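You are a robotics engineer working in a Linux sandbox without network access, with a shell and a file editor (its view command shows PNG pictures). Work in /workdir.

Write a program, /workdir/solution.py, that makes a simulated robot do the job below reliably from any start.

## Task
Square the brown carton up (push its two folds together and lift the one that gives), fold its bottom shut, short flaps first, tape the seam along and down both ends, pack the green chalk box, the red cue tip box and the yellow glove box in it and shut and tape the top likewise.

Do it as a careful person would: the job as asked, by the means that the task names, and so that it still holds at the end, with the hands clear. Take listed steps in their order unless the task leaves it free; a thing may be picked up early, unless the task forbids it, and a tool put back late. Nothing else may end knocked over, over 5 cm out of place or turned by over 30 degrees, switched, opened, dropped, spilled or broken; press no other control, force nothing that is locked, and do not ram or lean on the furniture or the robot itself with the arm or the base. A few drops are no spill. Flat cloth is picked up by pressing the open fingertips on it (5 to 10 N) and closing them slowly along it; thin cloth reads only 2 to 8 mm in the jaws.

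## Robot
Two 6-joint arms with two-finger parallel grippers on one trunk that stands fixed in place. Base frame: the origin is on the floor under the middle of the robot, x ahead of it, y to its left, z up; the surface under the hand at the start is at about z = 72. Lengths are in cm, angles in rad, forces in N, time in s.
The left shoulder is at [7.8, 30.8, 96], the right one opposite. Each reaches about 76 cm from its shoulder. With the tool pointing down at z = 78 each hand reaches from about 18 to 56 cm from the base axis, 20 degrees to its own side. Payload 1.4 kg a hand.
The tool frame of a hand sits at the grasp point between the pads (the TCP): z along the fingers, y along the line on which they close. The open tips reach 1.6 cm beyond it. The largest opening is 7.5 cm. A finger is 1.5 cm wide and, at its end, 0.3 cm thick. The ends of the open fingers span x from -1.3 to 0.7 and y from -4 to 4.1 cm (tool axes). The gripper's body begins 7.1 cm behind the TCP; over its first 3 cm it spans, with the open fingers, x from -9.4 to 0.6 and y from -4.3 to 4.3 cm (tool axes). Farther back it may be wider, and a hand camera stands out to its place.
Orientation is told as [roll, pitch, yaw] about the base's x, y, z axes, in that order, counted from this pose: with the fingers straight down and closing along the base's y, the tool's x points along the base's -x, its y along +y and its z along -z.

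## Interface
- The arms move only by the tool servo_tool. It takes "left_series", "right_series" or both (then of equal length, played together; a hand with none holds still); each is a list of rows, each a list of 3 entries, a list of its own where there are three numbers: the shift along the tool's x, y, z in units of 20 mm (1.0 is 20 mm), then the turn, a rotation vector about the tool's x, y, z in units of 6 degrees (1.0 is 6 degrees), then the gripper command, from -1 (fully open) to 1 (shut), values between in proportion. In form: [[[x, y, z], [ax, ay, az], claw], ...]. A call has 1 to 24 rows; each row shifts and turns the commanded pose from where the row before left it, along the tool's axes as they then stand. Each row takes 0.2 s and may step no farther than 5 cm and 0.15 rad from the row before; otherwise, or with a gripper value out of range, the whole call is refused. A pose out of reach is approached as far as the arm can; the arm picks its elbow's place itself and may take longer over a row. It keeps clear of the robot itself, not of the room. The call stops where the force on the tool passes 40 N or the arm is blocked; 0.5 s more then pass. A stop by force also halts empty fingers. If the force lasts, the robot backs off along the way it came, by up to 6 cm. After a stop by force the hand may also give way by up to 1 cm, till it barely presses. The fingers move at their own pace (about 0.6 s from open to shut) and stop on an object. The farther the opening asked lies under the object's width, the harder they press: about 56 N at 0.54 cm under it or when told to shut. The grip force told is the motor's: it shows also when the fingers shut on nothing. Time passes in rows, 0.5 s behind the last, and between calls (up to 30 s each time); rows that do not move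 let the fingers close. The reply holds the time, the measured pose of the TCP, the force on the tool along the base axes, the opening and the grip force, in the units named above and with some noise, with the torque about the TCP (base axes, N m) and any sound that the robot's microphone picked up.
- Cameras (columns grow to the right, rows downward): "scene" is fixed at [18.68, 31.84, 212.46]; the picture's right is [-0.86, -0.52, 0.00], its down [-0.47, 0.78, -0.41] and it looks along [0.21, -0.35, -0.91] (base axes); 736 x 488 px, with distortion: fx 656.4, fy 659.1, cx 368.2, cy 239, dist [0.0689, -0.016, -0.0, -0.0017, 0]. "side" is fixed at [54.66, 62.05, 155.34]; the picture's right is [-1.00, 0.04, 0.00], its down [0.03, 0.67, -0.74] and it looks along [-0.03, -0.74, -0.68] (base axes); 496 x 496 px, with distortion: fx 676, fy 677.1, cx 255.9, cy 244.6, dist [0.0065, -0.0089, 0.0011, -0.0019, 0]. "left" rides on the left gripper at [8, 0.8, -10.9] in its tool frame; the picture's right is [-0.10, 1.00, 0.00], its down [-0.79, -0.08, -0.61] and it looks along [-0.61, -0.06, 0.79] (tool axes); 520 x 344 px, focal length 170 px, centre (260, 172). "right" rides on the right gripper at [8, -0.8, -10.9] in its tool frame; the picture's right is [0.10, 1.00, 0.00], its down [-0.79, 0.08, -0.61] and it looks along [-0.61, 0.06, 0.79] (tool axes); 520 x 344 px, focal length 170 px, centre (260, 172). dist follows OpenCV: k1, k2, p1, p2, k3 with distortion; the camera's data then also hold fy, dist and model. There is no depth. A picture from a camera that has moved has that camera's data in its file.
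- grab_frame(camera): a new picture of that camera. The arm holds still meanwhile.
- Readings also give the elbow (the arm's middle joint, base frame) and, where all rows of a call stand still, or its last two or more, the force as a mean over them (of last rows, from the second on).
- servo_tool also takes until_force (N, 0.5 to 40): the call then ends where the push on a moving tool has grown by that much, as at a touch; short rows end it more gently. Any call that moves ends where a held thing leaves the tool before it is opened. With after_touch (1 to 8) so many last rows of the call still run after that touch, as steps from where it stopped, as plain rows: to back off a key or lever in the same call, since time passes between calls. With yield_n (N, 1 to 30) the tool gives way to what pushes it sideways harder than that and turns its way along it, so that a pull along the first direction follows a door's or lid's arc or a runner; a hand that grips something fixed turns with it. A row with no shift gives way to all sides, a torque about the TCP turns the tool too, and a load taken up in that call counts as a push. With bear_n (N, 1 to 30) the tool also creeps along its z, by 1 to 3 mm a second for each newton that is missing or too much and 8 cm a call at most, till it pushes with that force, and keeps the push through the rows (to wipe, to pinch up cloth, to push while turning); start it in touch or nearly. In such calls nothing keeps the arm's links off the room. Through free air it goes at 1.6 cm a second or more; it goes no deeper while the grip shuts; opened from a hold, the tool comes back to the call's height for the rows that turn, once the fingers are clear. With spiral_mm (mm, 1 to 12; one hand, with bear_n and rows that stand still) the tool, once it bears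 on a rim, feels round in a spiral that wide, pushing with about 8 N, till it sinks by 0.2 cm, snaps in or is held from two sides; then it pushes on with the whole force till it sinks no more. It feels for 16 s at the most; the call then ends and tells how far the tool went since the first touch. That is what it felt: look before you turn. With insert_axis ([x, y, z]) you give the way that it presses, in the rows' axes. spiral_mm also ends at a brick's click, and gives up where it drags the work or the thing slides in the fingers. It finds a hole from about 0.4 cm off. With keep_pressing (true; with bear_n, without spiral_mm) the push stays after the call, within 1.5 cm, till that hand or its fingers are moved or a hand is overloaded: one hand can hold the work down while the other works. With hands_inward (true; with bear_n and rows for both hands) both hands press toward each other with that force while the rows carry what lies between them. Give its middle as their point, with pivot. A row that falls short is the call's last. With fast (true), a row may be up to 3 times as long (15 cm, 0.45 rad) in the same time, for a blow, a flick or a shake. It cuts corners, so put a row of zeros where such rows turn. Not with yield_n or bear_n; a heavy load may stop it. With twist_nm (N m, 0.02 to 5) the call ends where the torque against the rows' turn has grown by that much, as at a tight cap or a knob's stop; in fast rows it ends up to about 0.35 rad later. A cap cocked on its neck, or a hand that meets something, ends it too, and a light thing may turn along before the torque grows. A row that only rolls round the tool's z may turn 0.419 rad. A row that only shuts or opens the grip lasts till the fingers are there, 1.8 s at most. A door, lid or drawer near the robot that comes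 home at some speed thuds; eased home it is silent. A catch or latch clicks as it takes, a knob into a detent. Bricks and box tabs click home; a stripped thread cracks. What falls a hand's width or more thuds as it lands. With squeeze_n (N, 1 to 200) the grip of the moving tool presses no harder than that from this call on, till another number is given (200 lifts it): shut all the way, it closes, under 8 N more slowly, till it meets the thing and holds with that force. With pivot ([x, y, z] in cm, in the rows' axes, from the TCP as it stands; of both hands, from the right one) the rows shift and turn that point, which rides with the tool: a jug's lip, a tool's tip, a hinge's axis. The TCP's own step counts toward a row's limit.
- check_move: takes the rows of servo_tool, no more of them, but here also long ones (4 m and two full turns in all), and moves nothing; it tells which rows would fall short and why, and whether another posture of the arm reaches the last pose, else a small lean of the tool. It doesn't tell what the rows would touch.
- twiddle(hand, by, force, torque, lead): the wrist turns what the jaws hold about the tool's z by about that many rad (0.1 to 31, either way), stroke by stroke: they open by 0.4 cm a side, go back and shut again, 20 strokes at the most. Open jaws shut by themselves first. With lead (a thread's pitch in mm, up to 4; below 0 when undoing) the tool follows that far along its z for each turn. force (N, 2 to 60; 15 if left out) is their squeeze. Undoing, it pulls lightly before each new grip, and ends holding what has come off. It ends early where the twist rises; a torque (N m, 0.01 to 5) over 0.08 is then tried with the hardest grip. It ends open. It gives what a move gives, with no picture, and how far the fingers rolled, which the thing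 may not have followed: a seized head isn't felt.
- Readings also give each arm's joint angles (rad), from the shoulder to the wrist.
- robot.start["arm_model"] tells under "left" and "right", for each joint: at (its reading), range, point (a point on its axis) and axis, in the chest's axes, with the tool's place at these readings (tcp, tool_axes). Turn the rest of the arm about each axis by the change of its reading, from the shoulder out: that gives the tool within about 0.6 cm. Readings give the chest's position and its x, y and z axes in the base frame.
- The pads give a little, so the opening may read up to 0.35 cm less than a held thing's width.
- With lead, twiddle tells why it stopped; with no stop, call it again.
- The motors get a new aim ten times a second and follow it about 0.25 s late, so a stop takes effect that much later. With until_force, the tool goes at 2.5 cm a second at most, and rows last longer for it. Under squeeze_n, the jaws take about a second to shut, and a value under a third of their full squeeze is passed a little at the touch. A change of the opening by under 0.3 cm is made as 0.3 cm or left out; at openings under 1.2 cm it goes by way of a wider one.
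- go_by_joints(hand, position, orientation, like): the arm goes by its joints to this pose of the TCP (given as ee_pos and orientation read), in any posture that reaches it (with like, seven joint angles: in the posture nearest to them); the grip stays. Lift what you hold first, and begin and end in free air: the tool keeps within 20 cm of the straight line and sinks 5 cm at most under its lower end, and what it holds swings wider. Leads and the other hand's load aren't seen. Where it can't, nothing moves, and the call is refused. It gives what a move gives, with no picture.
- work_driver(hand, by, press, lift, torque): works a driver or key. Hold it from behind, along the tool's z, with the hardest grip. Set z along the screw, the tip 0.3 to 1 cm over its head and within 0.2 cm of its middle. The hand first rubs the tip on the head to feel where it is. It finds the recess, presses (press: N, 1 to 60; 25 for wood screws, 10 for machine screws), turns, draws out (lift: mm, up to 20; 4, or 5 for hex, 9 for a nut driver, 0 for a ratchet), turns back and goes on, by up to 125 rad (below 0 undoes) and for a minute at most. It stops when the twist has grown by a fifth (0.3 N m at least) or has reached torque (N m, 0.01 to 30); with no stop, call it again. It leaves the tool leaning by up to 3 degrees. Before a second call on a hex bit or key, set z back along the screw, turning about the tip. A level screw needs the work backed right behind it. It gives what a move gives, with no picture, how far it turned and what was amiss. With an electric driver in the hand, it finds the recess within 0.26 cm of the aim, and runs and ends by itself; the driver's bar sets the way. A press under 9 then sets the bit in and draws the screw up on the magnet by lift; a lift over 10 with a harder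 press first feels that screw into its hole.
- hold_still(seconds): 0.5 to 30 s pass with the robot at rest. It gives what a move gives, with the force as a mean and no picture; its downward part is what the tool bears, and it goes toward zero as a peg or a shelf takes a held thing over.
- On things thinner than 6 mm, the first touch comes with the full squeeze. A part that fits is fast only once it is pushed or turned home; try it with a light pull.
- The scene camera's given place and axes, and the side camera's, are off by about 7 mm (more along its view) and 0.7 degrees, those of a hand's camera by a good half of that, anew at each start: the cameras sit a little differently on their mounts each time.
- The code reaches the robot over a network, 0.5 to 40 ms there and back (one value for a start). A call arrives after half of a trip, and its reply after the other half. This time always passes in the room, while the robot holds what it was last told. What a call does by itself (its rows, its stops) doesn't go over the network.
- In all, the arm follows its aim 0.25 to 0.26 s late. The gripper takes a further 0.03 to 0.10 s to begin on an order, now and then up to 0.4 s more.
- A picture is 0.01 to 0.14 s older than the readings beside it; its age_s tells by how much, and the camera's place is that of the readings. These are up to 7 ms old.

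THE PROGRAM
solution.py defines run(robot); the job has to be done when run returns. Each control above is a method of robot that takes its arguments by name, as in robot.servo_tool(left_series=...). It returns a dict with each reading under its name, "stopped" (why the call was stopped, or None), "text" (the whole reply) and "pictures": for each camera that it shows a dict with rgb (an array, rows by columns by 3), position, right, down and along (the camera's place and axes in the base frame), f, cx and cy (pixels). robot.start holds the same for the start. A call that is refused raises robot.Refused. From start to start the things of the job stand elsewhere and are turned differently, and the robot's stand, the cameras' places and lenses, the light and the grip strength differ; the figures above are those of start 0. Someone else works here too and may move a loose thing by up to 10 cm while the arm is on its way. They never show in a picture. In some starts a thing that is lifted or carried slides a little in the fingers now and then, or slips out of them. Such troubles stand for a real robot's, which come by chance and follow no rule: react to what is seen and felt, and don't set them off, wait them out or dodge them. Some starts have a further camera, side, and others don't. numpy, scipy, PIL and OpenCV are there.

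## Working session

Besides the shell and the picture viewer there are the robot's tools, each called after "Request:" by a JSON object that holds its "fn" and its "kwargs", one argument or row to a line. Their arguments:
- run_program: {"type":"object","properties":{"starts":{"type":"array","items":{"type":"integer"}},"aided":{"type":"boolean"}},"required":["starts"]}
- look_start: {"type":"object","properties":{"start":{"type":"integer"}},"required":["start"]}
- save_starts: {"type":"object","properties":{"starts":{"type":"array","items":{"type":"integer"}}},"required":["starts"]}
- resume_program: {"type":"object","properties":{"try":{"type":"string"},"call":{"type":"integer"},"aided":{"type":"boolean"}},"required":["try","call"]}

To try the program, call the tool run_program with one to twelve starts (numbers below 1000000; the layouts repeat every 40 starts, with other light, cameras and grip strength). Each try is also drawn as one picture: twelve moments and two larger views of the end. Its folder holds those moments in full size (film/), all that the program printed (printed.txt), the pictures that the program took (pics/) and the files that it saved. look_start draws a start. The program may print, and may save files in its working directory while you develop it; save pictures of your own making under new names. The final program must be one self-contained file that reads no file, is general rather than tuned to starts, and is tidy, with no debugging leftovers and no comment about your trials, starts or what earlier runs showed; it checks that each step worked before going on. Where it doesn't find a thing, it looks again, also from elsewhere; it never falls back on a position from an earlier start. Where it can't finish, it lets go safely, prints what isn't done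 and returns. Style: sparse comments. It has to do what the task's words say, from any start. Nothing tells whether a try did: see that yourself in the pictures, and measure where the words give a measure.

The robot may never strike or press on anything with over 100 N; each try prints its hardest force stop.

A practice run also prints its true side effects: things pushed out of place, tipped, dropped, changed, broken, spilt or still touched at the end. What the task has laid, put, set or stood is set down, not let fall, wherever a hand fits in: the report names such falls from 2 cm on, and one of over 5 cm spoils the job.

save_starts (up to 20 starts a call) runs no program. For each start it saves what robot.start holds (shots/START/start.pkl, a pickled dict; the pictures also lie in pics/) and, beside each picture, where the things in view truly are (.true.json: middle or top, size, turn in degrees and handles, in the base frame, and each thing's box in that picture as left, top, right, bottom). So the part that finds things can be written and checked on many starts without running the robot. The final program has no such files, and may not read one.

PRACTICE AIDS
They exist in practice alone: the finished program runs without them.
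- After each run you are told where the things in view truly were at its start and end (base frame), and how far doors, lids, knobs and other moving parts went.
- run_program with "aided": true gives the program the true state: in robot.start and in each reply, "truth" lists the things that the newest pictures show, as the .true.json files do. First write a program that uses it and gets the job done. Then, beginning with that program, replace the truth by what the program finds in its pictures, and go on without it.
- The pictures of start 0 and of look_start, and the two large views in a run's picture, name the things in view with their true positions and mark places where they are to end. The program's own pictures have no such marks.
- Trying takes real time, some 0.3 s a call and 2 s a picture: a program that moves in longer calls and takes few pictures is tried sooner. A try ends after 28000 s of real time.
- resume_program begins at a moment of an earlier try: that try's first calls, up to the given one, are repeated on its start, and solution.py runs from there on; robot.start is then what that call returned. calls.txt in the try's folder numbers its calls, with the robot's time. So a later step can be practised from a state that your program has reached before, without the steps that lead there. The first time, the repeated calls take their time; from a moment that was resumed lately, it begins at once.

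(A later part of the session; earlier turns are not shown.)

Request:
{"fn": "run_program", "kwargs": {
  "starts": [334,335,336,337,338,339,340,341,342,343]
}}

```text
start 334: the program ran to its end; ended at 1703 s after 935 calls; force stops 0; side effects: none; picture: runs/132_start334/film.png
truly, at the start (base frame, cm): brown carton middle [37.5, -13.4, 72.2], turned -143.0 degrees; green chalk box middle [41.9, 12.6, 73.4], turned 80.0 degrees; brown carton inside top [34.8, -9.8, 79.8], turned -143.0 degrees; red cue tip box middle [59.5, -14.0, 73.5], turned -167.0 degrees; yellow glove box middle [53.7, 6.5, 73.7], turned 69.0 degrees; brown carton back top flap middle [31.0, -29.5, 73.1], turned to 0.0 degrees (shut 90.0, open 0.0); carton leaflet middle [43.7, -42.6, 85.3], turned -143.0 degrees; brown carton left bottom flap middle [35.2, -4.5, 72.8], turned to 0.0 degrees (shut 90.0, open 0.0); brown carton back wall middle [25.6, -22.4, 73.1], turned to 178.0 degrees (shut 90.0, open 0.0); brown carton front top flap middle [42.9, -20.4, 72.2], turned to 0.0 degrees (shut 90.0, open 0.0); brown carton front bottom flap middle [32.2, -6.3, 72.2], turned to 0.0 degrees (shut 90.0, open 0.0); brown carton left top flap middle [45.5, -18.0, 72.8], turned to 0.0 degrees (shut 90.0, open 0.0); brown carton left wall middle [40.3, -11.2, 72.8], turned to 2.0 degrees (shut 90.0, open 0.0); brown carton back bottom flap middle [20.2, -15.4, 73.1], turned to 0.0 degrees (shut 90.0, open 0.0); red tape gun middle [5.7, -36.5, 74.9], turned -60.0 degrees
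truly, at the end (base frame, cm): brown carton middle [36.8, -10.9, 77.2], turned 137.0 degrees; green chalk box middle [45.9, -4.5, 74.0], turned 140.0 degrees; brown carton inside top [42.1, -5.3, 72.8], turned 137.0 degrees; red cue tip box middle [41.8, -9.2, 74.1], turned 138.0 degrees; yellow glove box middle [41.0, -4.4, 77.1], turned 46.0 degrees; carton leaflet middle [43.9, -42.6, 85.3], turned -143.0 degrees; brown carton right top flap middle [36.6, 0.0, 81.8], turned to 91.4 degrees (shut 90.0, open 0.0); brown carton right wall middle [33.7, 2.5, 77.2], turned to 87.9 degrees (shut 90.0, open 0.0); brown carton back top flap middle [44.3, -2.1, 82.3], turned to 90.4 degrees (shut 90.0, open 0.0); brown carton front top flap middle [39.4, -8.1, 82.3], turned to 90.3 degrees (shut 90.0, open 0.0); brown carton left top flap middle [47.2, -10.3, 81.9], turned to 90.4 degrees (shut 90.0, open 0.0); brown carton back wall middle [46.9, 0.7, 77.2], turned to 92.1 degrees (shut 90.0, open 0.0); brown carton left wall middle [50.0, -12.8, 77.2], turned to 87.9 degrees (shut 90.0, open 0.0); red tape gun middle [5.7, -37.4, 74.9], turned -59.0 degrees; brown carton back bottom flap middle [44.3, -2.1, 72.2], turned to 90.0 degrees (shut 90.0, open 0.0); brown carton front bottom flap middle [39.4, -8.1, 72.2], turned to 90.0 degrees (shut 90.0, open 0.0)
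truly, parts that move: brown carton back top flap turns from 90 (shut) to 0 (open) degrees: 0 at the start, 0 to 90.4 on the way, 90.4 at the end; brown carton left bottom flap turns from 90 (shut) to 0 (open) degrees: 0 at the start, -2.8 to 159.1 on the way, 89.7 at the end; brown carton back wall turns from 90 (shut) to 0 (open) degrees: 178 at the start, 45 to 178 on the way, 92.1 at the end; brown carton front top flap turns from 90 (shut) to 0 (open) degrees: 0 at the start, -0.5 to 90.3 on the way, 90.3 at the end; brown carton front bottom flap turns from 90 (shut) to 0 (open) degrees: 0 at the start, -1.5 to 90.5 on the way, 90 at the end; brown carton left top flap turns from 90 (shut) to 0 (open) degrees: 0 at the start, -0.1 to 144 on the way, 90.4 at the end; brown carton left wall turns from 90 (shut) to 0 (open) degrees: 2 at the start, 2 to 135 on the way, 87.9 at the end; brown carton back bottom flap turns from 90 (shut) to 0 (open) degrees: 0 at the start, -1.2 to 90.4 on the way, 90 at the end
Trouble: it does not get there
END t1703

start 335: the program ran to its end; ended at 1579 s after 845 calls; force stops 1, the hardest at 40 N; side effects: none; picture: runs/132_start335/film.png
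truly, at the start (base frame, cm): brown carton middle [33.0, -19.6, 72.2], turned -162.0 degrees; green chalk box middle [43.5, 7.2, 73.4], turned -164.0 degrees; brown carton inside top [31.6, -15.4, 79.8], turned -162.0 degrees; red cue tip box middle [66.3, -3.0, 73.5], turned 131.0 degrees; yellow glove box middle [51.8, -5.7, 73.7], turned 8.0 degrees; brown carton left top flap middle [39.0, -26.5, 72.8], turned to 0.0 degrees (shut 90.0, open 0.0); brown carton front top flap middle [35.8, -28.0, 72.2], turned to 0.0 degrees (shut 90.0, open 0.0); brown carton back top flap middle [21.6, -32.8, 73.1], turned to 0.0 degrees (shut 90.0, open 0.0); brown carton left wall middle [36.3, -18.5, 72.8], turned to 2.0 degrees (shut 90.0, open 0.0); red tape gun middle [19.1, -46.4, 74.9], turned -40.0 degrees; carton leaflet middle [56.5, -49.7, 85.3], turned -133.0 degrees; brown carton back wall middle [18.8, -24.3, 73.1], turned to 178.0 degrees (shut 90.0, open 0.0); brown carton left bottom flap middle [33.6, -10.4, 72.8], turned to 0.0 degrees (shut 90.0, open 0.0); brown carton front bottom flap middle [30.2, -11.2, 72.2], turned to 0.0 degrees (shut 90.0, open 0.0); brown carton back bottom flap middle [16.0, -15.9, 73.1], turned to 0.0 degrees (shut 90.0, open 0.0)
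truly, at the end (base frame, cm): brown carton middle [36.8, -12.3, 77.2], turned 137.0 degrees; green chalk box middle [47.2, -6.9, 74.1], turned 139.0 degrees; brown carton inside top [42.1, -6.7, 72.8], turned 137.0 degrees; red cue tip box middle [42.5, -11.3, 74.2], turned 139.0 degrees; yellow glove box middle [41.5, -6.6, 77.1], turned 49.0 degrees; brown carton right top flap middle [36.6, -1.4, 81.7], turned to 93.3 degrees (shut 90.0, open 0.0); brown carton front top flap middle [39.4, -9.5, 82.3], turned to 90.3 degrees (shut 90.0, open 0.0); brown carton right wall middle [33.8, 1.1, 77.2], turned to 87.8 degrees (shut 90.0, open 0.0); brown carton left top flap middle [47.2, -11.7, 81.9], turned to 90.3 degrees (shut 90.0, open 0.0); brown carton back top flap middle [44.4, -3.6, 82.3], turned to 90.3 degrees (shut 90.0, open 0.0); red tape gun middle [19.3, -46.3, 74.9], turned -41.0 degrees; brown carton back wall middle [47.0, -0.8, 77.2], turned to 92.2 degrees (shut 90.0, open 0.0); brown carton left wall middle [50.0, -14.2, 77.2], turned to 87.8 degrees (shut 90.0, open 0.0); carton leaflet middle [56.6, -49.8, 85.3], turned -134.0 degrees; brown carton front bottom flap middle [39.4, -9.5, 72.2], turned to 90.0 degrees (shut 90.0, open 0.0); brown carton left bottom flap middle [47.2, -11.7, 72.5], turned to 89.7 degrees (shut 90.0, open 0.0)
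truly, parts that move: brown carton left top flap turns from 90 (shut) to 0 (open) degrees: 0 at the start, -0.1 to 144.1 on the way, 90.3 at the end; brown carton front top flap turns from 90 (shut) to 0 (open) degrees: 0 at the start, 0 to 90.3 on the way, 90.3 at the end; brown carton back top flap turns from 90 (shut) to 0 (open) degrees: 0 at the start, -0.2 to 90.3 on the way, 90.3 at the end; brown carton left wall turns from 90 (shut) to 0 (open) degrees: 2 at the start, 2 to 135 on the way, 87.8 at the end; brown carton back wall turns from 90 (shut) to 0 (open) degrees: 178 at the start, 45 to 178 on the way, 92.2 at the end; brown carton left bottom flap turns from 90 (shut) to 0 (open) degrees: 0 at the start, -1.7 to 157.6 on the way, 89.7 at the end; brown carton front bottom flap turns from 90 (shut) to 0 (open) degrees: 0 at the start, -2.9 to 90.3 on the way, 90 at the end; brown carton back bottom flap turns from 90 (shut) to 0 (open) degrees: 0 at the start, -1.1 to 90.3 on the way, 90 at the end
Trouble: stopped in row 11 (left hand): the force on the tool passed its limit at 40 N (the readings are from after the stop); the commanded pose is now the measured one
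END t1580

start 336: the program ran to its end; ended at 1345 s after 724 calls; force stops 0; side effects: none; picture: runs/132_start336/film.png
truly, at the start (base frame, cm): brown carton middle [43.7, -22.2, 72.2], turned -166.0 degrees; green chalk box middle [60.1, 5.7, 73.4], turned 137.0 degrees; brown carton inside top [42.7, -17.9, 79.8], turned -166.0 degrees; red cue tip box middle [55.8, -2.8, 73.5], turned -72.0 degrees; yellow glove box middle [44.1, 0.2, 73.7], turned 39.0 degrees; brown carton back bottom flap middle [27.1, -17.2, 73.1], turned to 0.0 degrees (shut 90.0, open 0.0); brown carton back wall middle [29.2, -25.8, 73.1], turned to 178.0 degrees (shut 90.0, open 0.0); brown carton right bottom flap middle [23.8, -18.4, 72.4], turned to -0.0 degrees (shut 90.0, open 0.0); brown carton back top flap middle [31.3, -34.5, 73.1], turned to 0.0 degrees (shut 90.0, open 0.0); brown carton front bottom flap middle [41.6, -13.6, 72.2], turned to 0.0 degrees (shut 90.0, open 0.0); brown carton left bottom flap middle [45.1, -13.1, 72.8], turned to 0.0 degrees (shut 90.0, open 0.0); brown carton left wall middle [47.2, -21.4, 72.8], turned to 2.0 degrees (shut 90.0, open 0.0); brown carton front top flap middle [45.9, -30.9, 72.2], turned to 0.0 degrees (shut 90.0, open 0.0); brown carton left top flap middle [49.2, -29.6, 72.8], turned to 0.0 degrees (shut 90.0, open 0.0); red tape gun middle [14.8, -44.2, 74.9], turned -40.0 degrees
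truly, at the end (base frame, cm): brown carton middle [47.5, -1.9, 77.2], turned -44.0 degrees; green chalk box middle [46.3, -7.2, 74.0], turned 141.0 degrees; brown carton inside top [42.1, -7.4, 72.8], turned -44.0 degrees; red cue tip box middle [43.2, -12.9, 74.3], turned -43.0 degrees; yellow glove box middle [42.8, -8.3, 77.2], turned 46.0 degrees; brown carton back top flap middle [39.8, -10.6, 82.3], turned to 90.3 degrees (shut 90.0, open 0.0); brown carton left top flap middle [37.1, -2.4, 81.7], turned to 92.5 degrees (shut 90.0, open 0.0); brown carton back wall middle [37.1, -13.3, 77.2], turned to 92.1 degrees (shut 90.0, open 0.0); brown carton right top flap middle [47.5, -12.9, 81.9], turned to 90.0 degrees (shut 90.0, open 0.0); brown carton left wall middle [34.3, 0.2, 77.2], turned to 87.9 degrees (shut 90.0, open 0.0); brown carton front top flap middle [44.8, -4.7, 82.3], turned to 90.3 degrees (shut 90.0, open 0.0); red tape gun middle [15.6, -43.8, 74.9], turned -48.0 degrees; brown carton right wall middle [50.3, -15.4, 77.2], turned to 87.9 degrees (shut 90.0, open 0.0); brown carton left bottom flap middle [37.1, -2.4, 72.5], turned to 89.7 degrees (shut 90.0, open 0.0); brown carton back bottom flap middle [39.8, -10.6, 72.2], turned to 90.0 degrees (shut 90.0, open 0.0); brown carton right bottom flap middle [47.5, -12.9, 72.5], turned to 89.7 degrees (shut 90.0, open 0.0)
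truly, parts that move: brown carton back bottom flap turns from 90 (shut) to 0 (open) degrees: 0 at the start, -6.5 to 90.3 on the way, 90 at the end; brown carton back wall turns from 90 (shut) to 0 (open) degrees: 178 at the start, 45 to 178 on the way, 92.1 at the end; brown carton right bottom flap turns from 90 (shut) to 0 (open) degrees: -0 at the start, -1.1 to 150.7 on the way, 89.7 at the end; brown carton back top flap turns from 90 (shut) to 0 (open) degrees: 0 at the start, -3.4 to 90.3 on the way, 90.3 at the end; brown carton front bottom flap turns from 90 (shut) to 0 (open) degrees: 0 at the start, -1 to 90.4 on the way, 90 at the end; brown carton left bottom flap turns from 90 (shut) to 0 (open) degrees: 0 at the start, 0 to 153.3 on the way, 89.7 at the end; brown carton left wall turns from 90 (shut) to 0 (open) degrees: 2 at the start, 2 to 135 on the way, 87.9 at the end; brown carton front top flap turns from 90 (shut) to 0 (open) degrees: 0 at the start, 0 to 90.3 on the way, 90.3 at the end
END t1345

start 337: the program ran to its end; ended at 1360 s after 729 calls; force stops 0; side effects: none; picture: runs/132_start337/film.png
truly, at the start (base frame, cm): green chalk box middle [45.1, 15.3, 73.4], turned -106.0 degrees; brown carton inside top [35.6, -8.4, 79.8], turned -155.0 degrees; red cue tip box middle [63.5, 4.7, 73.5], turned -38.0 degrees; yellow glove box middle [55.9, -3.1, 73.7], turned 106.0 degrees; brown carton back wall middle [23.9, -18.8, 73.1], turned to 178.0 degrees (shut 90.0, open 0.0); brown carton back bottom flap middle [20.2, -10.8, 73.1], turned to 0.0 degrees (shut 90.0, open 0.0); brown carton left bottom flap middle [37.1, -3.3, 72.8], turned to 0.0 degrees (shut 90.0, open 0.0); brown carton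 back top flap middle [27.7, -26.9, 73.1], turned to 0.0 degrees (shut 90.0, open 0.0); brown carton left wall middle [40.7, -11.0, 72.8], turned to 2.0 degrees (shut 90.0, open 0.0); brown carton front bottom flap middle [33.8, -4.4, 72.2], turned to 0.0 degrees (shut 90.0, open 0.0); brown carton front top flap middle [41.3, -20.5, 72.2], turned to 0.0 degrees (shut 90.0, open 0.0); brown carton left top flap middle [44.3, -18.7, 72.8], turned to 0.0 degrees (shut 90.0, open 0.0); red tape gun middle [19.0, -38.1, 74.9], turned -36.0 degrees; carton leaflet middle [52.6, -44.4, 85.3], turned -133.0 degrees
truly, at the end (base frame, cm): brown carton middle [47.4, -2.5, 77.2], turned -47.0 degrees; green chalk box middle [46.1, -7.2, 74.0], turned -41.0 degrees; brown carton inside top [41.8, -7.7, 72.8], turned -47.0 degrees; red cue tip box middle [42.3, -12.7, 74.2], turned -43.0 degrees; yellow glove box middle [41.6, -7.7, 77.1], turned 45.0 degrees; brown carton back top flap middle [39.3, -10.7, 82.3], turned to 90.2 degrees (shut 90.0, open 0.0); brown carton left top flap middle [37.1, -2.4, 81.9], turned to 90.0 degrees (shut 90.0, open 0.0); red tape gun middle [18.8, -37.5, 74.9], turned -38.0 degrees; brown carton right top flap middle [46.9, -13.4, 81.9], turned to 89.9 degrees (shut 90.0, open 0.0); carton leaflet middle [52.6, -44.4, 85.3], turned -133.0 degrees; brown carton back wall middle [36.5, -13.3, 77.2], turned to 92.2 degrees (shut 90.0, open 0.0); brown carton left wall middle [34.4, 0.4, 77.2], turned to 87.8 degrees (shut 90.0, open 0.0); brown carton front top flap middle [44.6, -5.0, 82.3], turned to 89.9 degrees (shut 90.0, open 0.0); brown carton right wall middle [49.6, -16.1, 77.2], turned to 87.8 degrees (shut 90.0, open 0.0); brown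 carton back bottom flap middle [39.3, -10.7, 72.2], turned to 90.0 degrees (shut 90.0, open 0.0); brown carton left bottom flap middle [37.1, -2.4, 72.6], turned to 91.1 degrees (shut 90.0, open 0.0)
truly, parts that move: brown carton back wall turns from 90 (shut) to 0 (open) degrees: 178 at the start, 45 to 178 on the way, 92.2 at the end; brown carton back bottom flap turns from 90 (shut) to 0 (open) degrees: 0 at the start, -1.5 to 90.3 on the way, 90 at the end; brown carton left bottom flap turns from 90 (shut) to 0 (open) degrees: 0 at the start, -0.1 to 157.2 on the way, 91.1 at the end; brown carton back top flap turns from 90 (shut) to 0 (open) degrees: 0 at the start, -1.8 to 90.3 on the way, 90.2 at the end; brown carton left wall turns from 90 (shut) to 0 (open) degrees: 2 at the start, 2 to 135 on the way, 87.8 at the end; brown carton front bottom flap turns from 90 (shut) to 0 (open) degrees: 0 at the start, -0.3 to 90.4 on the way, 90 at the end; brown carton front top flap turns from 90 (shut) to 0 (open) degrees: 0 at the start, 0 to 90.3 on the way, 89.9 at the end; brown carton left top flap turns from 90 (shut) to 0 (open) degrees: 0 at the start, -1.2 to 152.5 on the way, 90 at the end
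Trouble: the folds do not give
END t1360

start 338: the program ran to its end; ended at 1429 s after 774 calls; force stops 0; side effects: none; picture: runs/132_start338/film.png
truly, at the start (base frame, cm): brown carton middle [43.5, -7.3, 72.2], turned -125.0 degrees; green chalk box middle [55.6, 15.7, 73.4], turned -153.0 degrees; brown carton inside top [39.8, -4.7, 79.8], turned -125.0 degrees; red cue tip box middle [60.4, 3.9, 73.5], turned 172.0 degrees; yellow glove box middle [72.4, -11.6, 73.7], turned 124.0 degrees; brown carton left bottom flap middle [38.6, 0.5, 72.8], turned to 0.0 degrees (shut 90.0, open 0.0); brown carton front bottom flap middle [36.2, -2.2, 72.2], turned to 0.0 degrees (shut 90.0, open 0.0); brown carton back bottom flap middle [27.5, -14.4, 73.1], turned to 0.0 degrees (shut 90.0, open 0.0); brown carton back wall middle [34.8, -19.5, 73.1], turned to 178.0 degrees (shut 90.0, open 0.0); brown carton left wall middle [45.5, -4.4, 72.8], turned to 2.0 degrees (shut 90.0, open 0.0); brown carton back top flap middle [42.0, -24.7, 73.1], turned to 0.0 degrees (shut 90.0, open 0.0); brown carton front top flap middle [50.7, -12.5, 72.2], turned to 0.0 degrees (shut 90.0, open 0.0); brown carton left top flap middle [52.4, -9.4, 72.8], turned to 0.0 degrees (shut 90.0, open 0.0); red tape gun middle [30.4, -40.3, 74.9], turned -64.0 degrees
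truly, at the end (base frame, cm): brown carton middle [38.0, -11.9, 77.3], turned 138.0 degrees; green chalk box middle [46.7, -5.6, 74.1], turned 140.0 degrees; brown carton inside top [43.1, -6.2, 72.8], turned 138.0 degrees; red cue tip box middle [43.1, -10.8, 74.2], turned 136.0 degrees; yellow glove box middle [43.2, -5.6, 77.1], turned -130.0 degrees; red tape gun middle [31.2, -40.2, 74.9], turned -64.0 degrees; brown carton right top flap middle [37.5, -1.0, 81.7], turned to 93.7 degrees (shut 90.0, open 0.0); brown carton right wall middle [34.5, 1.5, 77.2], turned to 87.4 degrees (shut 90.0, open 0.0); brown carton front top flap middle [40.5, -9.1, 82.3], turned to 90.3 degrees (shut 90.0, open 0.0); brown carton back top flap middle [45.2, -2.9, 82.3], turned to 90.3 degrees (shut 90.0, open 0.0); brown carton left top flap middle [48.2, -11.0, 81.9], turned to 90.3 degrees (shut 90.0, open 0.0); brown carton back wall middle [47.7, -0.1, 77.2], turned to 92.6 degrees (shut 90.0, open 0.0); brown carton left wall middle [51.2, -13.4, 77.2], turned to 87.4 degrees (shut 90.0, open 0.0); brown carton front bottom flap middle [40.5, -9.1, 72.2], turned to 89.9 degrees (shut 90.0, open 0.0); brown carton back bottom flap middle [45.2, -2.9, 72.2], turned to 89.9 degrees (shut 90.0, open 0.0); brown carton left bottom flap middle [48.2, -11.0, 72.6], turned to 89.7 degrees (shut 90.0, open 0.0)
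truly, parts that move: brown carton left bottom flap turns from 90 (shut) to 0 (open) degrees: 0 at the start, -1.6 to 156.6 on the way, 89.7 at the end; brown carton front bottom flap turns from 90 (shut) to 0 (open) degrees: 0 at the start, 0 to 90.3 on the way, 89.9 at the end; brown carton back bottom flap turns from 90 (shut) to 0 (open) degrees: 0 at the start, -1 to 90.5 on the way, 89.9 at the end; brown carton back wall turns from 90 (shut) to 0 (open) degrees: 178 at the start, 45 to 178 on the way, 92.6 at the end; brown carton left wall turns from 90 (shut) to 0 (open) degrees: 2 at the start, 2 to 135 on the way, 87.4 at the end; brown carton back top flap turns from 90 (shut) to 0 (open) degrees: 0 at the start, -0.4 to 90.4 on the way, 90.3 at the end; brown carton front top flap turns from 90 (shut) to 0 (open) degrees: 0 at the start, -2.9 to 90.3 on the way, 90.3 at the end; brown carton left top flap turns from 90 (shut) to 0 (open) degrees: 0 at the start, -0.1 to 144 on the way, 90.3 at the end
Trouble: the folds do not give
END t1429

start 339: the program ran to its end; ended at 1320 s after 695 calls; force stops 0; side effects: none; picture: runs/132_start339/film.png
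truly, at the start (base frame, cm): brown carton middle [41.2, -9.9, 72.2], turned -129.0 degrees; green chalk box middle [41.0, 13.1, 73.4], turned -118.0 degrees; brown carton inside top [37.7, -7.1, 79.8], turned -129.0 degrees; red cue tip box middle [55.1, 8.0, 73.5], turned -158.0 degrees; yellow glove box middle [61.6, -0.1, 73.7], turned 37.0 degrees; brown carton back top flap middle [38.8, -27.1, 73.1], turned to 0.0 degrees (shut 90.0, open 0.0); brown carton back wall middle [31.8, -21.6, 73.1], turned to 178.0 degrees (shut 90.0, open 0.0); carton leaflet middle [55.8, -34.2, 85.3], turned -126.0 degrees; brown carton front top flap middle [48.1, -15.4, 72.2], turned to 0.0 degrees (shut 90.0, open 0.0); brown carton left top flap middle [50.0, -12.4, 72.8], turned to 0.0 degrees (shut 90.0, open 0.0); brown carton back bottom flap middle [24.9, -16.0, 73.1], turned to 0.0 degrees (shut 90.0, open 0.0); brown carton left wall middle [43.4, -7.1, 72.8], turned to 2.0 degrees (shut 90.0, open 0.0); brown carton left bottom flap middle [36.8, -1.8, 72.8], turned to 0.0 degrees (shut 90.0, open 0.0); brown carton front bottom flap middle [34.3, -4.3, 72.2], turned to 0.0 degrees (shut 90.0, open 0.0); red tape gun middle [13.7, -40.5, 74.9], turned -53.0 degrees
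truly, at the end (base frame, cm): brown carton middle [36.7, -11.8, 77.2], turned 135.0 degrees; green chalk box middle [47.8, -6.7, 74.1], turned -44.0 degrees; brown carton inside top [42.1, -6.3, 72.8], turned 135.0 degrees; red cue tip box middle [42.4, -10.5, 74.2], turned 136.0 degrees; yellow glove box middle [41.9, -6.3, 77.2], turned 44.0 degrees; brown carton right top flap middle [36.8, -0.8, 81.8], turned to 91.8 degrees (shut 90.0, open 0.0); brown carton front top flap middle [39.4, -9.1, 82.3], turned to 90.3 degrees (shut 90.0, open 0.0); brown carton right wall middle [34.0, 1.8, 77.2], turned to 87.8 degrees (shut 90.0, open 0.0); brown carton back top flap middle [44.5, -3.2, 82.3], turned to 90.3 degrees (shut 90.0, open 0.0); brown carton left top flap middle [47.1, -11.4, 81.9], turned to 90.2 degrees (shut 90.0, open 0.0); carton leaflet middle [55.9, -34.3, 85.3], turned -126.0 degrees; red tape gun middle [14.0, -41.3, 74.9], turned -53.0 degrees; brown carton back wall middle [47.1, -0.4, 77.2], turned to 92.2 degrees (shut 90.0, open 0.0); brown carton left wall middle [49.9, -13.9, 77.2], turned to 87.8 degrees (shut 90.0, open 0.0); brown carton front bottom flap middle [39.4, -9.1, 72.2], turned to 90.0 degrees (shut 90.0, open 0.0); brown carton back bottom flap middle [44.5, -3.2, 72.2], turned to 90.0 degrees (shut 90.0, open 0.0)
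truly, parts that move: brown carton back top flap turns from 90 (shut) to 0 (open) degrees: 0 at the start, -0.3 to 90.3 on the way, 90.3 at the end; brown carton back wall turns from 90 (shut) to 0 (open) degrees: 178 at the start, 45 to 178 on the way, 92.2 at the end; brown carton front top flap turns from 90 (shut) to 0 (open) degrees: 0 at the start, -1.2 to 90.3 on the way, 90.3 at the end; brown carton left top flap turns from 90 (shut) to 0 (open) degrees: 0 at the start, -0.5 to 144 on the way, 90.2 at the end; brown carton back bottom flap turns from 90 (shut) to 0 (open) degrees: 0 at the start, -0.4 to 90.5 on the way, 90 at the end; brown carton left wall turns from 90 (shut) to 0 (open) degrees: 2 at the start, 2 to 135 on the way, 87.8 at the end; brown carton left bottom flap turns from 90 (shut) to 0 (open) degrees: 0 at the start, -2 to 156.5 on the way, 89.7 at the end; brown carton front bottom flap turns from 90 (shut) to 0 (open) degrees: 0 at the start, 0 to 90.4 on the way, 90 at the end
Trouble: the green box does not go in
END t1320

start 340: the program ran to its end; ended at 1213 s after 661 calls; force stops 0; side effects: none; picture: runs/132_start340/film.png
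truly, at the start (base frame, cm): brown carton middle [46.3, -10.2, 72.2], turned -137.0 degrees; green chalk box middle [42.4, 17.4, 73.4], turned 162.0 degrees; brown carton inside top [43.3, -6.9, 79.8], turned -137.0 degrees; red cue tip box middle [57.1, 14.2, 73.5], turned 115.0 degrees; yellow glove box middle [62.9, 0.1, 73.7], turned -20.0 degrees; brown carton back wall middle [35.4, -20.5, 73.1], turned to 178.0 degrees (shut 90.0, open 0.0); brown carton back bottom flap middle [29.3, -14.0, 73.1], turned to 0.0 degrees (shut 90.0, open 0.0); brown carton back top flap middle [41.5, -26.9, 73.1], turned to 0.0 degrees (shut 90.0, open 0.0); brown carton left bottom flap middle [43.0, -1.6, 72.8], turned to 0.0 degrees (shut 90.0, open 0.0); brown carton front bottom flap middle [40.2, -3.7, 72.2], turned to 0.0 degrees (shut 90.0, open 0.0); brown carton left wall middle [48.9, -7.8, 72.8], turned to 2.0 degrees (shut 90.0, open 0.0); brown carton front top flap middle [52.4, -16.6, 72.2], turned to 0.0 degrees (shut 90.0, open 0.0); brown carton left top flap middle [54.7, -13.9, 72.8], turned to 0.0 degrees (shut 90.0, open 0.0); red tape gun middle [11.9, -34.1, 74.9], turned -51.0 degrees; carton leaflet middle [65.3, -29.5, 85.3], turned -142.0 degrees
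truly, at the end (base frame, cm): brown carton middle [36.2, -11.3, 77.2], turned 137.0 degrees; green chalk box middle [45.3, -4.4, 74.0], turned 145.0 degrees; brown carton inside top [41.4, -5.8, 72.8], turned 137.0 degrees; red cue tip box middle [42.0, -9.8, 74.2], turned 142.0 degrees; yellow glove box middle [41.6, -4.9, 77.1], turned -130.0 degrees; brown carton right top flap middle [36.0, -0.4, 81.7], turned to 93.3 degrees (shut 90.0, open 0.0); brown carton front top flap middle [38.8, -8.6, 82.3], turned to 90.3 degrees (shut 90.0, open 0.0); brown carton right wall middle [33.1, 2.1, 77.2], turned to 87.8 degrees (shut 90.0, open 0.0); brown carton back top flap middle [43.7, -2.6, 82.3], turned to 90.3 degrees (shut 90.0, open 0.0); brown carton left top flap middle [46.5, -10.7, 81.9], turned to 90.3 degrees (shut 90.0, open 0.0); red tape gun middle [13.3, -34.1, 74.9], turned -51.0 degrees; brown carton back wall middle [46.3, 0.2, 77.2], turned to 92.2 degrees (shut 90.0, open 0.0); brown carton left wall middle [49.4, -13.2, 77.2], turned to 87.8 degrees (shut 90.0, open 0.0); brown carton front bottom flap middle [38.8, -8.6, 72.2], turned to 90.0 degrees (shut 90.0, open 0.0); brown carton back bottom flap middle [43.7, -2.6, 72.2], turned to 90.0 degrees (shut 90.0, open 0.0); brown carton left bottom flap middle [46.5, -10.7, 72.5], turned to 89.7 degrees (shut 90.0, open 0.0)
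truly, parts that move: brown carton back wall turns from 90 (shut) to 0 (open) degrees: 178 at the start, 45 to 178 on the way, 92.2 at the end; brown carton back bottom flap turns from 90 (shut) to 0 (open) degrees: 0 at the start, -0.7 to 90.5 on the way, 90 at the end; brown carton back top flap turns from 90 (shut) to 0 (open) degrees: 0 at the start, -0.8 to 90.4 on the way, 90.3 at the end; brown carton left bottom flap turns from 90 (shut) to 0 (open) degrees: 0 at the start, -1.9 to 158.5 on the way, 89.7 at the end; brown carton front bottom flap turns from 90 (shut) to 0 (open) degrees: 0 at the start, 0 to 90.4 on the way, 90 at the end; brown carton left wall turns from 90 (shut) to 0 (open) degrees: 2 at the start, 2 to 135 on the way, 87.8 at the end; brown carton front top flap turns from 90 (shut) to 0 (open) degrees: 0 at the start, -2.5 to 90.4 on the way, 90.3 at the end; brown carton left top flap turns from 90 (shut) to 0 (open) degrees: 0 at the start, 0 to 144.1 on the way, 90.3 at the end
END t1214

start 341: the program ran to its end; ended at 1212 s after 653 calls; force stops 0; side effects: none; picture: runs/132_start341/film.png
truly, at the start (base frame, cm): brown carton middle [50.2, -11.1, 72.2], turned -124.0 degrees; green chalk box middle [56.6, 16.3, 73.4], turned 26.0 degrees; brown carton inside top [46.5, -8.6, 79.8], turned -124.0 degrees; red cue tip box middle [61.1, 6.6, 73.5], turned 34.0 degrees; yellow glove box middle [72.7, -0.4, 73.7], turned 77.0 degrees; brown carton back bottom flap middle [34.4, -18.5, 73.1], turned to 0.0 degrees (shut 90.0, open 0.0); brown carton right bottom flap middle [32.7, -21.6, 72.4], turned to -0.0 degrees (shut 90.0, open 0.0); brown carton back wall middle [41.7, -23.5, 73.1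], turned to 178.0 degrees (shut 90.0, open 0.0); brown carton front bottom flap middle [42.8, -6.1, 72.2], turned to 0.0 degrees (shut 90.0, open 0.0); brown carton back top flap middle [49.1, -28.5, 73.1], turned to 0.0 degrees (shut 90.0, open 0.0); brown carton left bottom flap middle [45.1, -3.4, 72.8], turned to 0.0 degrees (shut 90.0, open 0.0); brown carton left wall middle [52.1, -8.2, 72.8], turned to 2.0 degrees (shut 90.0, open 0.0); brown carton front top flap middle [57.5, -16.1, 72.2], turned to 0.0 degrees (shut 90.0, open 0.0); red tape gun middle [17.9, -35.7, 74.9], turned -41.0 degrees; brown carton left top flap middle [59.2, -13.0, 72.8], turned to 0.0 degrees (shut 90.0, open 0.0); carton leaflet middle [72.6, -27.1, 85.3], turned -139.0 degrees
truly, at the end (base frame, cm): brown carton middle [47.1, -0.2, 77.2], turned -43.0 degrees; green chalk box middle [46.0, -5.4, 74.0], turned -40.0 degrees; brown carton inside top [41.9, -5.8, 72.8], turned -43.0 degrees; red cue tip box middle [42.2, -10.4, 74.2], turned -42.0 degrees; yellow glove box middle [41.6, -5.9, 77.1], turned 48.0 degrees; brown carton left top flap middle [36.8, -0.9, 81.8], turned to 91.0 degrees (shut 90.0, open 0.0); red tape gun middle [17.6, -35.4, 74.9], turned -45.0 degrees; brown carton back top flap middle [39.6, -9.0, 82.3], turned to 90.3 degrees (shut 90.0, open 0.0); brown carton left wall middle [33.9, 1.6, 77.2], turned to 88.0 degrees (shut 90.0, open 0.0); brown carton front top flap middle [44.5, -3.0, 82.3], turned to 90.2 degrees (shut 90.0, open 0.0); brown carton back wall middle [37.0, -11.8, 77.2], turned to 92.0 degrees (shut 90.0, open 0.0); brown carton right top flap middle [47.4, -11.1, 81.9], turned to 90.0 degrees (shut 90.0, open 0.0); brown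 carton right wall middle [50.2, -13.6, 77.2], turned to 88.0 degrees (shut 90.0, open 0.0); brown carton left bottom flap middle [36.8, -0.9, 72.6], turned to 89.9 degrees (shut 90.0, open 0.0); brown carton back bottom flap middle [39.6, -9.0, 72.2], turned to 90.0 degrees (shut 90.0, open 0.0); brown carton front bottom flap middle [44.5, -3.0, 72.2], turned to 90.0 degrees (shut 90.0, open 0.0)
truly, parts that move: brown carton back bottom flap turns from 90 (shut) to 0 (open) degrees: 0 at the start, -0.7 to 90.4 on the way, 90 at the end; brown carton right bottom flap turns from 90 (shut) to 0 (open) degrees: -0 at the start, -2.6 to 156.5 on the way, 89.7 at the end; brown carton back wall turns from 90 (shut) to 0 (open) degrees: 178 at the start, 45 to 178 on the way, 92 at the end; brown carton front bottom flap turns from 90 (shut) to 0 (open) degrees: 0 at the start, -1 to 90.4 on the way, 90 at the end; brown carton back top flap turns from 90 (shut) to 0 (open) degrees: 0 at the start, -1.6 to 90.3 on the way, 90.3 at the end; brown carton left bottom flap turns from 90 (shut) to 0 (open) degrees: 0 at the start, 0 to 155.6 on the way, 89.9 at the end; brown carton left wall turns from 90 (shut) to 0 (open) degrees: 2 at the start, 2 to 135 on the way, 88 at the end; brown carton front top flap turns from 90 (shut) to 0 (open) degrees: 0 at the start, 0 to 90.3 on the way, 90.2 at the end
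END t1212

start 342: the program ran to its end; ended at 1747 s after 960 calls; force stops 0; side effects: none; picture: runs/132_start342/film.png
truly, at the start (base frame, cm): brown carton middle [47.2, -11.1, 72.2], turned -130.0 degrees; green chalk box middle [43.1, 9.8, 73.4], turned -128.0 degrees; brown carton inside top [43.8, -8.3, 79.8], turned -130.0 degrees; red cue tip box middle [54.6, 7.6, 73.5], turned -114.0 degrees; yellow glove box middle [70.3, -6.3, 73.7], turned -2.0 degrees; brown carton back bottom flap middle [30.8, -16.9, 73.1], turned to 0.0 degrees (shut 90.0, open 0.0); brown carton right bottom flap middle [28.8, -19.8, 72.4], turned to -0.0 degrees (shut 90.0, open 0.0); brown carton left bottom flap middle [43.0, -3.0, 72.8], turned to 0.0 degrees (shut 90.0, open 0.0); brown carton back wall middle [37.6, -22.6, 73.1], turned to 178.0 degrees (shut 90.0, open 0.0); brown carton front bottom flap middle [40.4, -5.4, 72.2], turned to 0.0 degrees (shut 90.0, open 0.0); red tape gun middle [19.8, -34.4, 74.9], turned -23.0 degrees; brown carton back top flap middle [44.4, -28.3, 73.1], turned to 0.0 degrees (shut 90.0, open 0.0); brown carton left wall middle [49.5, -8.4, 72.8], turned to 2.0 degrees (shut 90.0, open 0.0); brown carton front top flap middle [54.0, -16.8, 72.2], turned to 0.0 degrees (shut 90.0, open 0.0); brown carton left top flap middle [56.0, -13.9, 72.8], turned to 0.0 degrees (shut 90.0, open 0.0)
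truly, at the end (base frame, cm): brown carton middle [46.3, 5.7, 77.2], turned -40.0 degrees; green chalk box middle [45.2, 0.5, 74.0], turned -37.0 degrees; brown carton inside top [41.3, -0.2, 72.8], turned -40.0 degrees; red cue tip box middle [43.2, -5.9, 74.3], turned 143.0 degrees; yellow glove box middle [41.0, -0.4, 77.1], turned -124.0 degrees; brown carton left top flap middle [36.0, 4.5, 81.9], turned to 90.0 degrees (shut 90.0, open 0.0); brown carton front top flap middle [43.8, 2.8, 82.3], turned to 90.3 degrees (shut 90.0, open 0.0); brown carton left wall middle [33.0, 6.9, 77.2], turned to 87.8 degrees (shut 90.0, open 0.0); red tape gun middle [19.8, -33.9, 74.9], turned -24.0 degrees; brown carton back top flap middle [39.2, -3.5, 82.3], turned to 90.3 degrees (shut 90.0, open 0.0); brown carton left bottom flap middle [36.0, 4.5, 72.6], turned to 91.1 degrees (shut 90.0, open 0.0); brown carton right top flap middle [47.1, -5.2, 81.9], turned to 90.0 degrees (shut 90.0, open 0.0); carton leaflet middle [56.3, -48.7, 85.3], turned -142.0 degrees; brown carton back wall middle [36.8, -6.4, 77.2], turned to 92.2 degrees (shut 90.0, open 0.0); brown carton front bottom flap middle [43.8, 2.8, 72.2], turned to 90.0 degrees (shut 90.0, open 0.0); brown carton right wall middle [50.1, -7.6, 77.2], turned to 87.8 degrees (shut 90.0, open 0.0)
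truly, parts that move: brown carton back bottom flap turns from 90 (shut) to 0 (open) degrees: 0 at the start, 0 to 90.3 on the way, 90 at the end; brown carton right bottom flap turns from 90 (shut) to 0 (open) degrees: -0 at the start, -3.4 to 151.8 on the way, 89.7 at the end; brown carton left bottom flap turns from 90 (shut) to 0 (open) degrees: 0 at the start, 0 to 157.7 on the way, 91.1 at the end; brown carton back wall turns from 90 (shut) to 0 (open) degrees: 178 at the start, 45 to 178 on the way, 92.2 at the end; brown carton front bottom flap turns from 90 (shut) to 0 (open) degrees: 0 at the start, -0.6 to 90.4 on the way, 90 at the end; brown carton back top flap turns from 90 (shut) to 0 (open) degrees: 0 at the start, -2.2 to 90.3 on the way, 90.3 at the end; brown carton left wall turns from 90 (shut) to 0 (open) degrees: 2 at the start, 2 to 135 on the way, 87.8 at the end; brown carton front top flap turns from 90 (shut) to 0 (open) degrees: 0 at the start, 0 to 90.3 on the way, 90.3 at the end
Trouble: a flap does not go down
END t1747

start 343: the program ran to its end; ended at 1523 s after 810 calls; force stops 1, the hardest at 40 N; side effects: none; picture: runs/132_start343/film.png
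truly, at the start (base frame, cm): brown carton middle [41.6, -5.2, 72.2], turned -111.0 degrees; green chalk box middle [53.1, 19.4, 73.4], turned 57.0 degrees; brown carton inside top [37.4, -3.7, 79.8], turned -111.0 degrees; red cue tip box middle [59.4, 9.0, 73.5], turned -19.0 degrees; yellow glove box middle [72.0, 3.4, 73.7], turned 14.0 degrees; brown carton back bottom flap middle [28.0, -16.1, 73.1], turned to 0.0 degrees (shut 90.0, open 0.0); brown carton back wall middle [36.3, -19.3, 73.1], turned to 178.0 degrees (shut 90.0, open 0.0); brown carton front bottom flap middle [33.3, -2.1, 72.2], turned to 0.0 degrees (shut 90.0, open 0.0); brown carton left bottom flap middle [34.9, 1.1, 72.8], turned to 0.0 degrees (shut 90.0, open 0.0); brown carton left wall middle [42.8, -1.9, 72.8], turned to 2.0 degrees (shut 90.0, open 0.0); brown carton back top flap middle [44.6, -22.4, 73.1], turned to 0.0 degrees (shut 90.0, open 0.0); brown carton front top flap middle [49.9, -8.4, 72.2], turned to 0.0 degrees (shut 90.0, open 0.0); brown carton left top flap middle [50.8, -4.9, 72.8], turned to 0.0 degrees (shut 90.0, open 0.0); red tape gun middle [24.4, -40.1, 74.9], turned -64.0 degrees; carton leaflet middle [66.8, -31.2, 85.3], turned -135.0 degrees
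truly, at the end (base frame, cm): brown carton middle [37.5, -12.6, 77.2], turned 135.0 degrees; green chalk box middle [47.0, -6.6, 74.1], turned -41.0 degrees; brown carton inside top [43.0, -7.3, 72.8], turned 135.0 degrees; red cue tip box middle [44.7, -12.4, 74.3], turned -42.0 degrees; yellow glove box middle [43.0, -6.9, 77.1], turned -138.0 degrees; brown carton front top flap middle [40.2, -10.0, 82.3], turned to 90.3 degrees (shut 90.0, open 0.0); red tape gun middle [24.6, -39.9, 74.9], turned -62.0 degrees; brown carton right top flap middle [37.7, -1.7, 81.7], turned to 93.4 degrees (shut 90.0, open 0.0); brown carton left top flap middle [47.8, -12.4, 81.9], turned to 90.0 degrees (shut 90.0, open 0.0); brown carton right wall middle [34.9, 0.9, 77.2], turned to 87.8 degrees (shut 90.0, open 0.0); brown carton back top flap middle [45.3, -4.1, 82.3], turned to 90.3 degrees (shut 90.0, open 0.0); brown carton left wall middle [50.6, -15.0, 77.2], turned to 87.8 degrees (shut 90.0, open 0.0); brown carton back wall middle [48.0, -1.5, 77.2], turned to 92.2 degrees (shut 90.0, open 0.0); brown carton front bottom flap middle [40.2, -10.0, 72.2], turned to 90.0 degrees (shut 90.0, open 0.0); brown carton left bottom flap middle [47.8, -12.4, 72.5], turned to 89.7 degrees (shut 90.0, open 0.0); carton leaflet middle [66.8, -31.2, 85.3], turned -135.0 degrees
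truly, parts that move: brown carton back bottom flap turns from 90 (shut) to 0 (open) degrees: 0 at the start, -1.3 to 90.3 on the way, 90 at the end; brown carton back wall turns from 90 (shut) to 0 (open) degrees: 178 at the start, 45 to 178 on the way, 92.2 at the end; brown carton front bottom flap turns from 90 (shut) to 0 (open) degrees: 0 at the start, -1.5 to 90.3 on the way, 90 at the end; brown carton left bottom flap turns from 90 (shut) to 0 (open) degrees: 0 at the start, -1.3 to 150.9 on the way, 89.7 at the end; brown carton left wall turns from 90 (shut) to 0 (open) degrees: 2 at the start, 2 to 135 on the way, 87.8 at the end; brown carton back top flap turns from 90 (shut) to 0 (open) degrees: 0 at the start, -10.5 to 90.3 on the way, 90.3 at the end; brown carton front top flap turns from 90 (shut) to 0 (open) degrees: 0 at the start, -11.8 to 90.3 on the way, 90.3 at the end; brown carton left top flap turns from 90 (shut) to 0 (open) degrees: 0 at the start, -0.1 to 144.1 on the way, 90 at the end
Trouble: the folds do not give
Trouble: stopped in row 13 (left hand): the force on the tool passed its limit at 40 N (the readings are from after the stop); the commanded pose is now the measured one
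Trouble: the folds do not give
Trouble: a flap does not go down
END t1523
```

```bash
cd /workdir; dev/py dev/ends.py 132; grep -H 'TROUBLE' runs/132_start*/trace.txt | sed 's/runs.132_start//; s/.trace.txt//' | cut -c1-140;  grep -H ' tape \[.*\]$' runs/132_start*/trace.txt | sed 's/runs.132_start//; s/.trace.txt//' | awk '{s=$1; $1="";$3="";$4=""; a[s]=a[s] $0} END{for(k in a) print k a[k]}' | sort
```

```text
334: 419   789  TROUBLE it does not get there @ until:2272 < until:2802 < move_gun:2533 < take_gun:2547 < act:2573
335: 174   383  TROUBLE stopped in row 11 (left hand): the force on the tool passed its limit at 40 N (the readings are from after the stop)
337: 107   222  TROUBLE the folds do not give @ act:1262 < act:2793 < perform:2230 < perform:2795 < step:2239 < act:2485
338:  70   143  TROUBLE the folds do not give @ act:1262 < act:2793 < perform:2230 < perform:2795 < step:2239 < act:2485
339: 369   744  TROUBLE the green box does not go in @ act:1895 < act:2793 < perform:2230 < perform:2795 < act:2671
342: 303   604  TROUBLE a flap does not go down @ bend:1417 < act:1536 < act:2793 < perform:2230 < perform:2795 < step:2239 < act:2560
343:  86   180  TROUBLE the folds do not give @ act:1262 < act:2793 < perform:2230 < perform:2795 < step:2239 < act:2485
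343: 121   254  TROUBLE stopped in row 13 (left hand): the force on the tool passed its limit at 40 N (the readings are from after the stop)
343: 150   305  TROUBLE the folds do not give @ act:1262 < act:2793 < perform:2230 < perform:2795 < step:2239 < act:2485
343: 603  1169  TROUBLE a flap does not go down @ bend:1417 < push:1481 < act:1490 < act:2793 < perform:2230 < perform:2795 < step:2239 < ac
334: 503   [1.0 1.0 1.0 1.0 1.0 0.0] 885   [1.0 1.0 1.0 1.0 1.0 1.0]
335: 444   [1.0 1.0 1.0 1.0 1.0 0.0] 794   [1.0 1.0 1.0 1.0 1.0 1.0]
336: 381   [1.0 1.0 1.0 1.0 1.0 0.0] 704   [1.0 1.0 1.0 1.0 1.0 0.8]
337: 335   [1.0 1.0 1.0 1.0 1.0 0.0] 709   [1.0 1.0 1.0 1.0 1.0 1.0]
338: 309   [1.0 1.0 1.0 1.0 1.0 0.6] 369   [1.0 1.0 1.0 1.0 1.0 0.8] 753   [1.0 1.0 1.0 1.0 1.0 0.3]
339: 301   [1.0 1.0 1.0 1.0 1.0 0.9] 662   [1.0 1.0 1.0 1.0 1.0 1.0]
340: 299   [1.0 1.0 1.0 1.0 1.0 1.0] 627   [1.0 1.0 1.0 1.0 1.0 1.0]
341: 267   [1.0 1.0 1.0 1.0 1.0 1.0] 632   [1.0 1.0 1.0 1.0 1.0 1.0]
342: 478   [1.0 1.0 1.0 1.0 1.0 1.0] 910   [1.0 1.0 1.0 1.0 1.0 1.0]
343: 397   [1.0 1.0 1.0 1.0 1.0 1.0] 789   [1.0 1.0 1.0 1.0 1.0 1.0]
```

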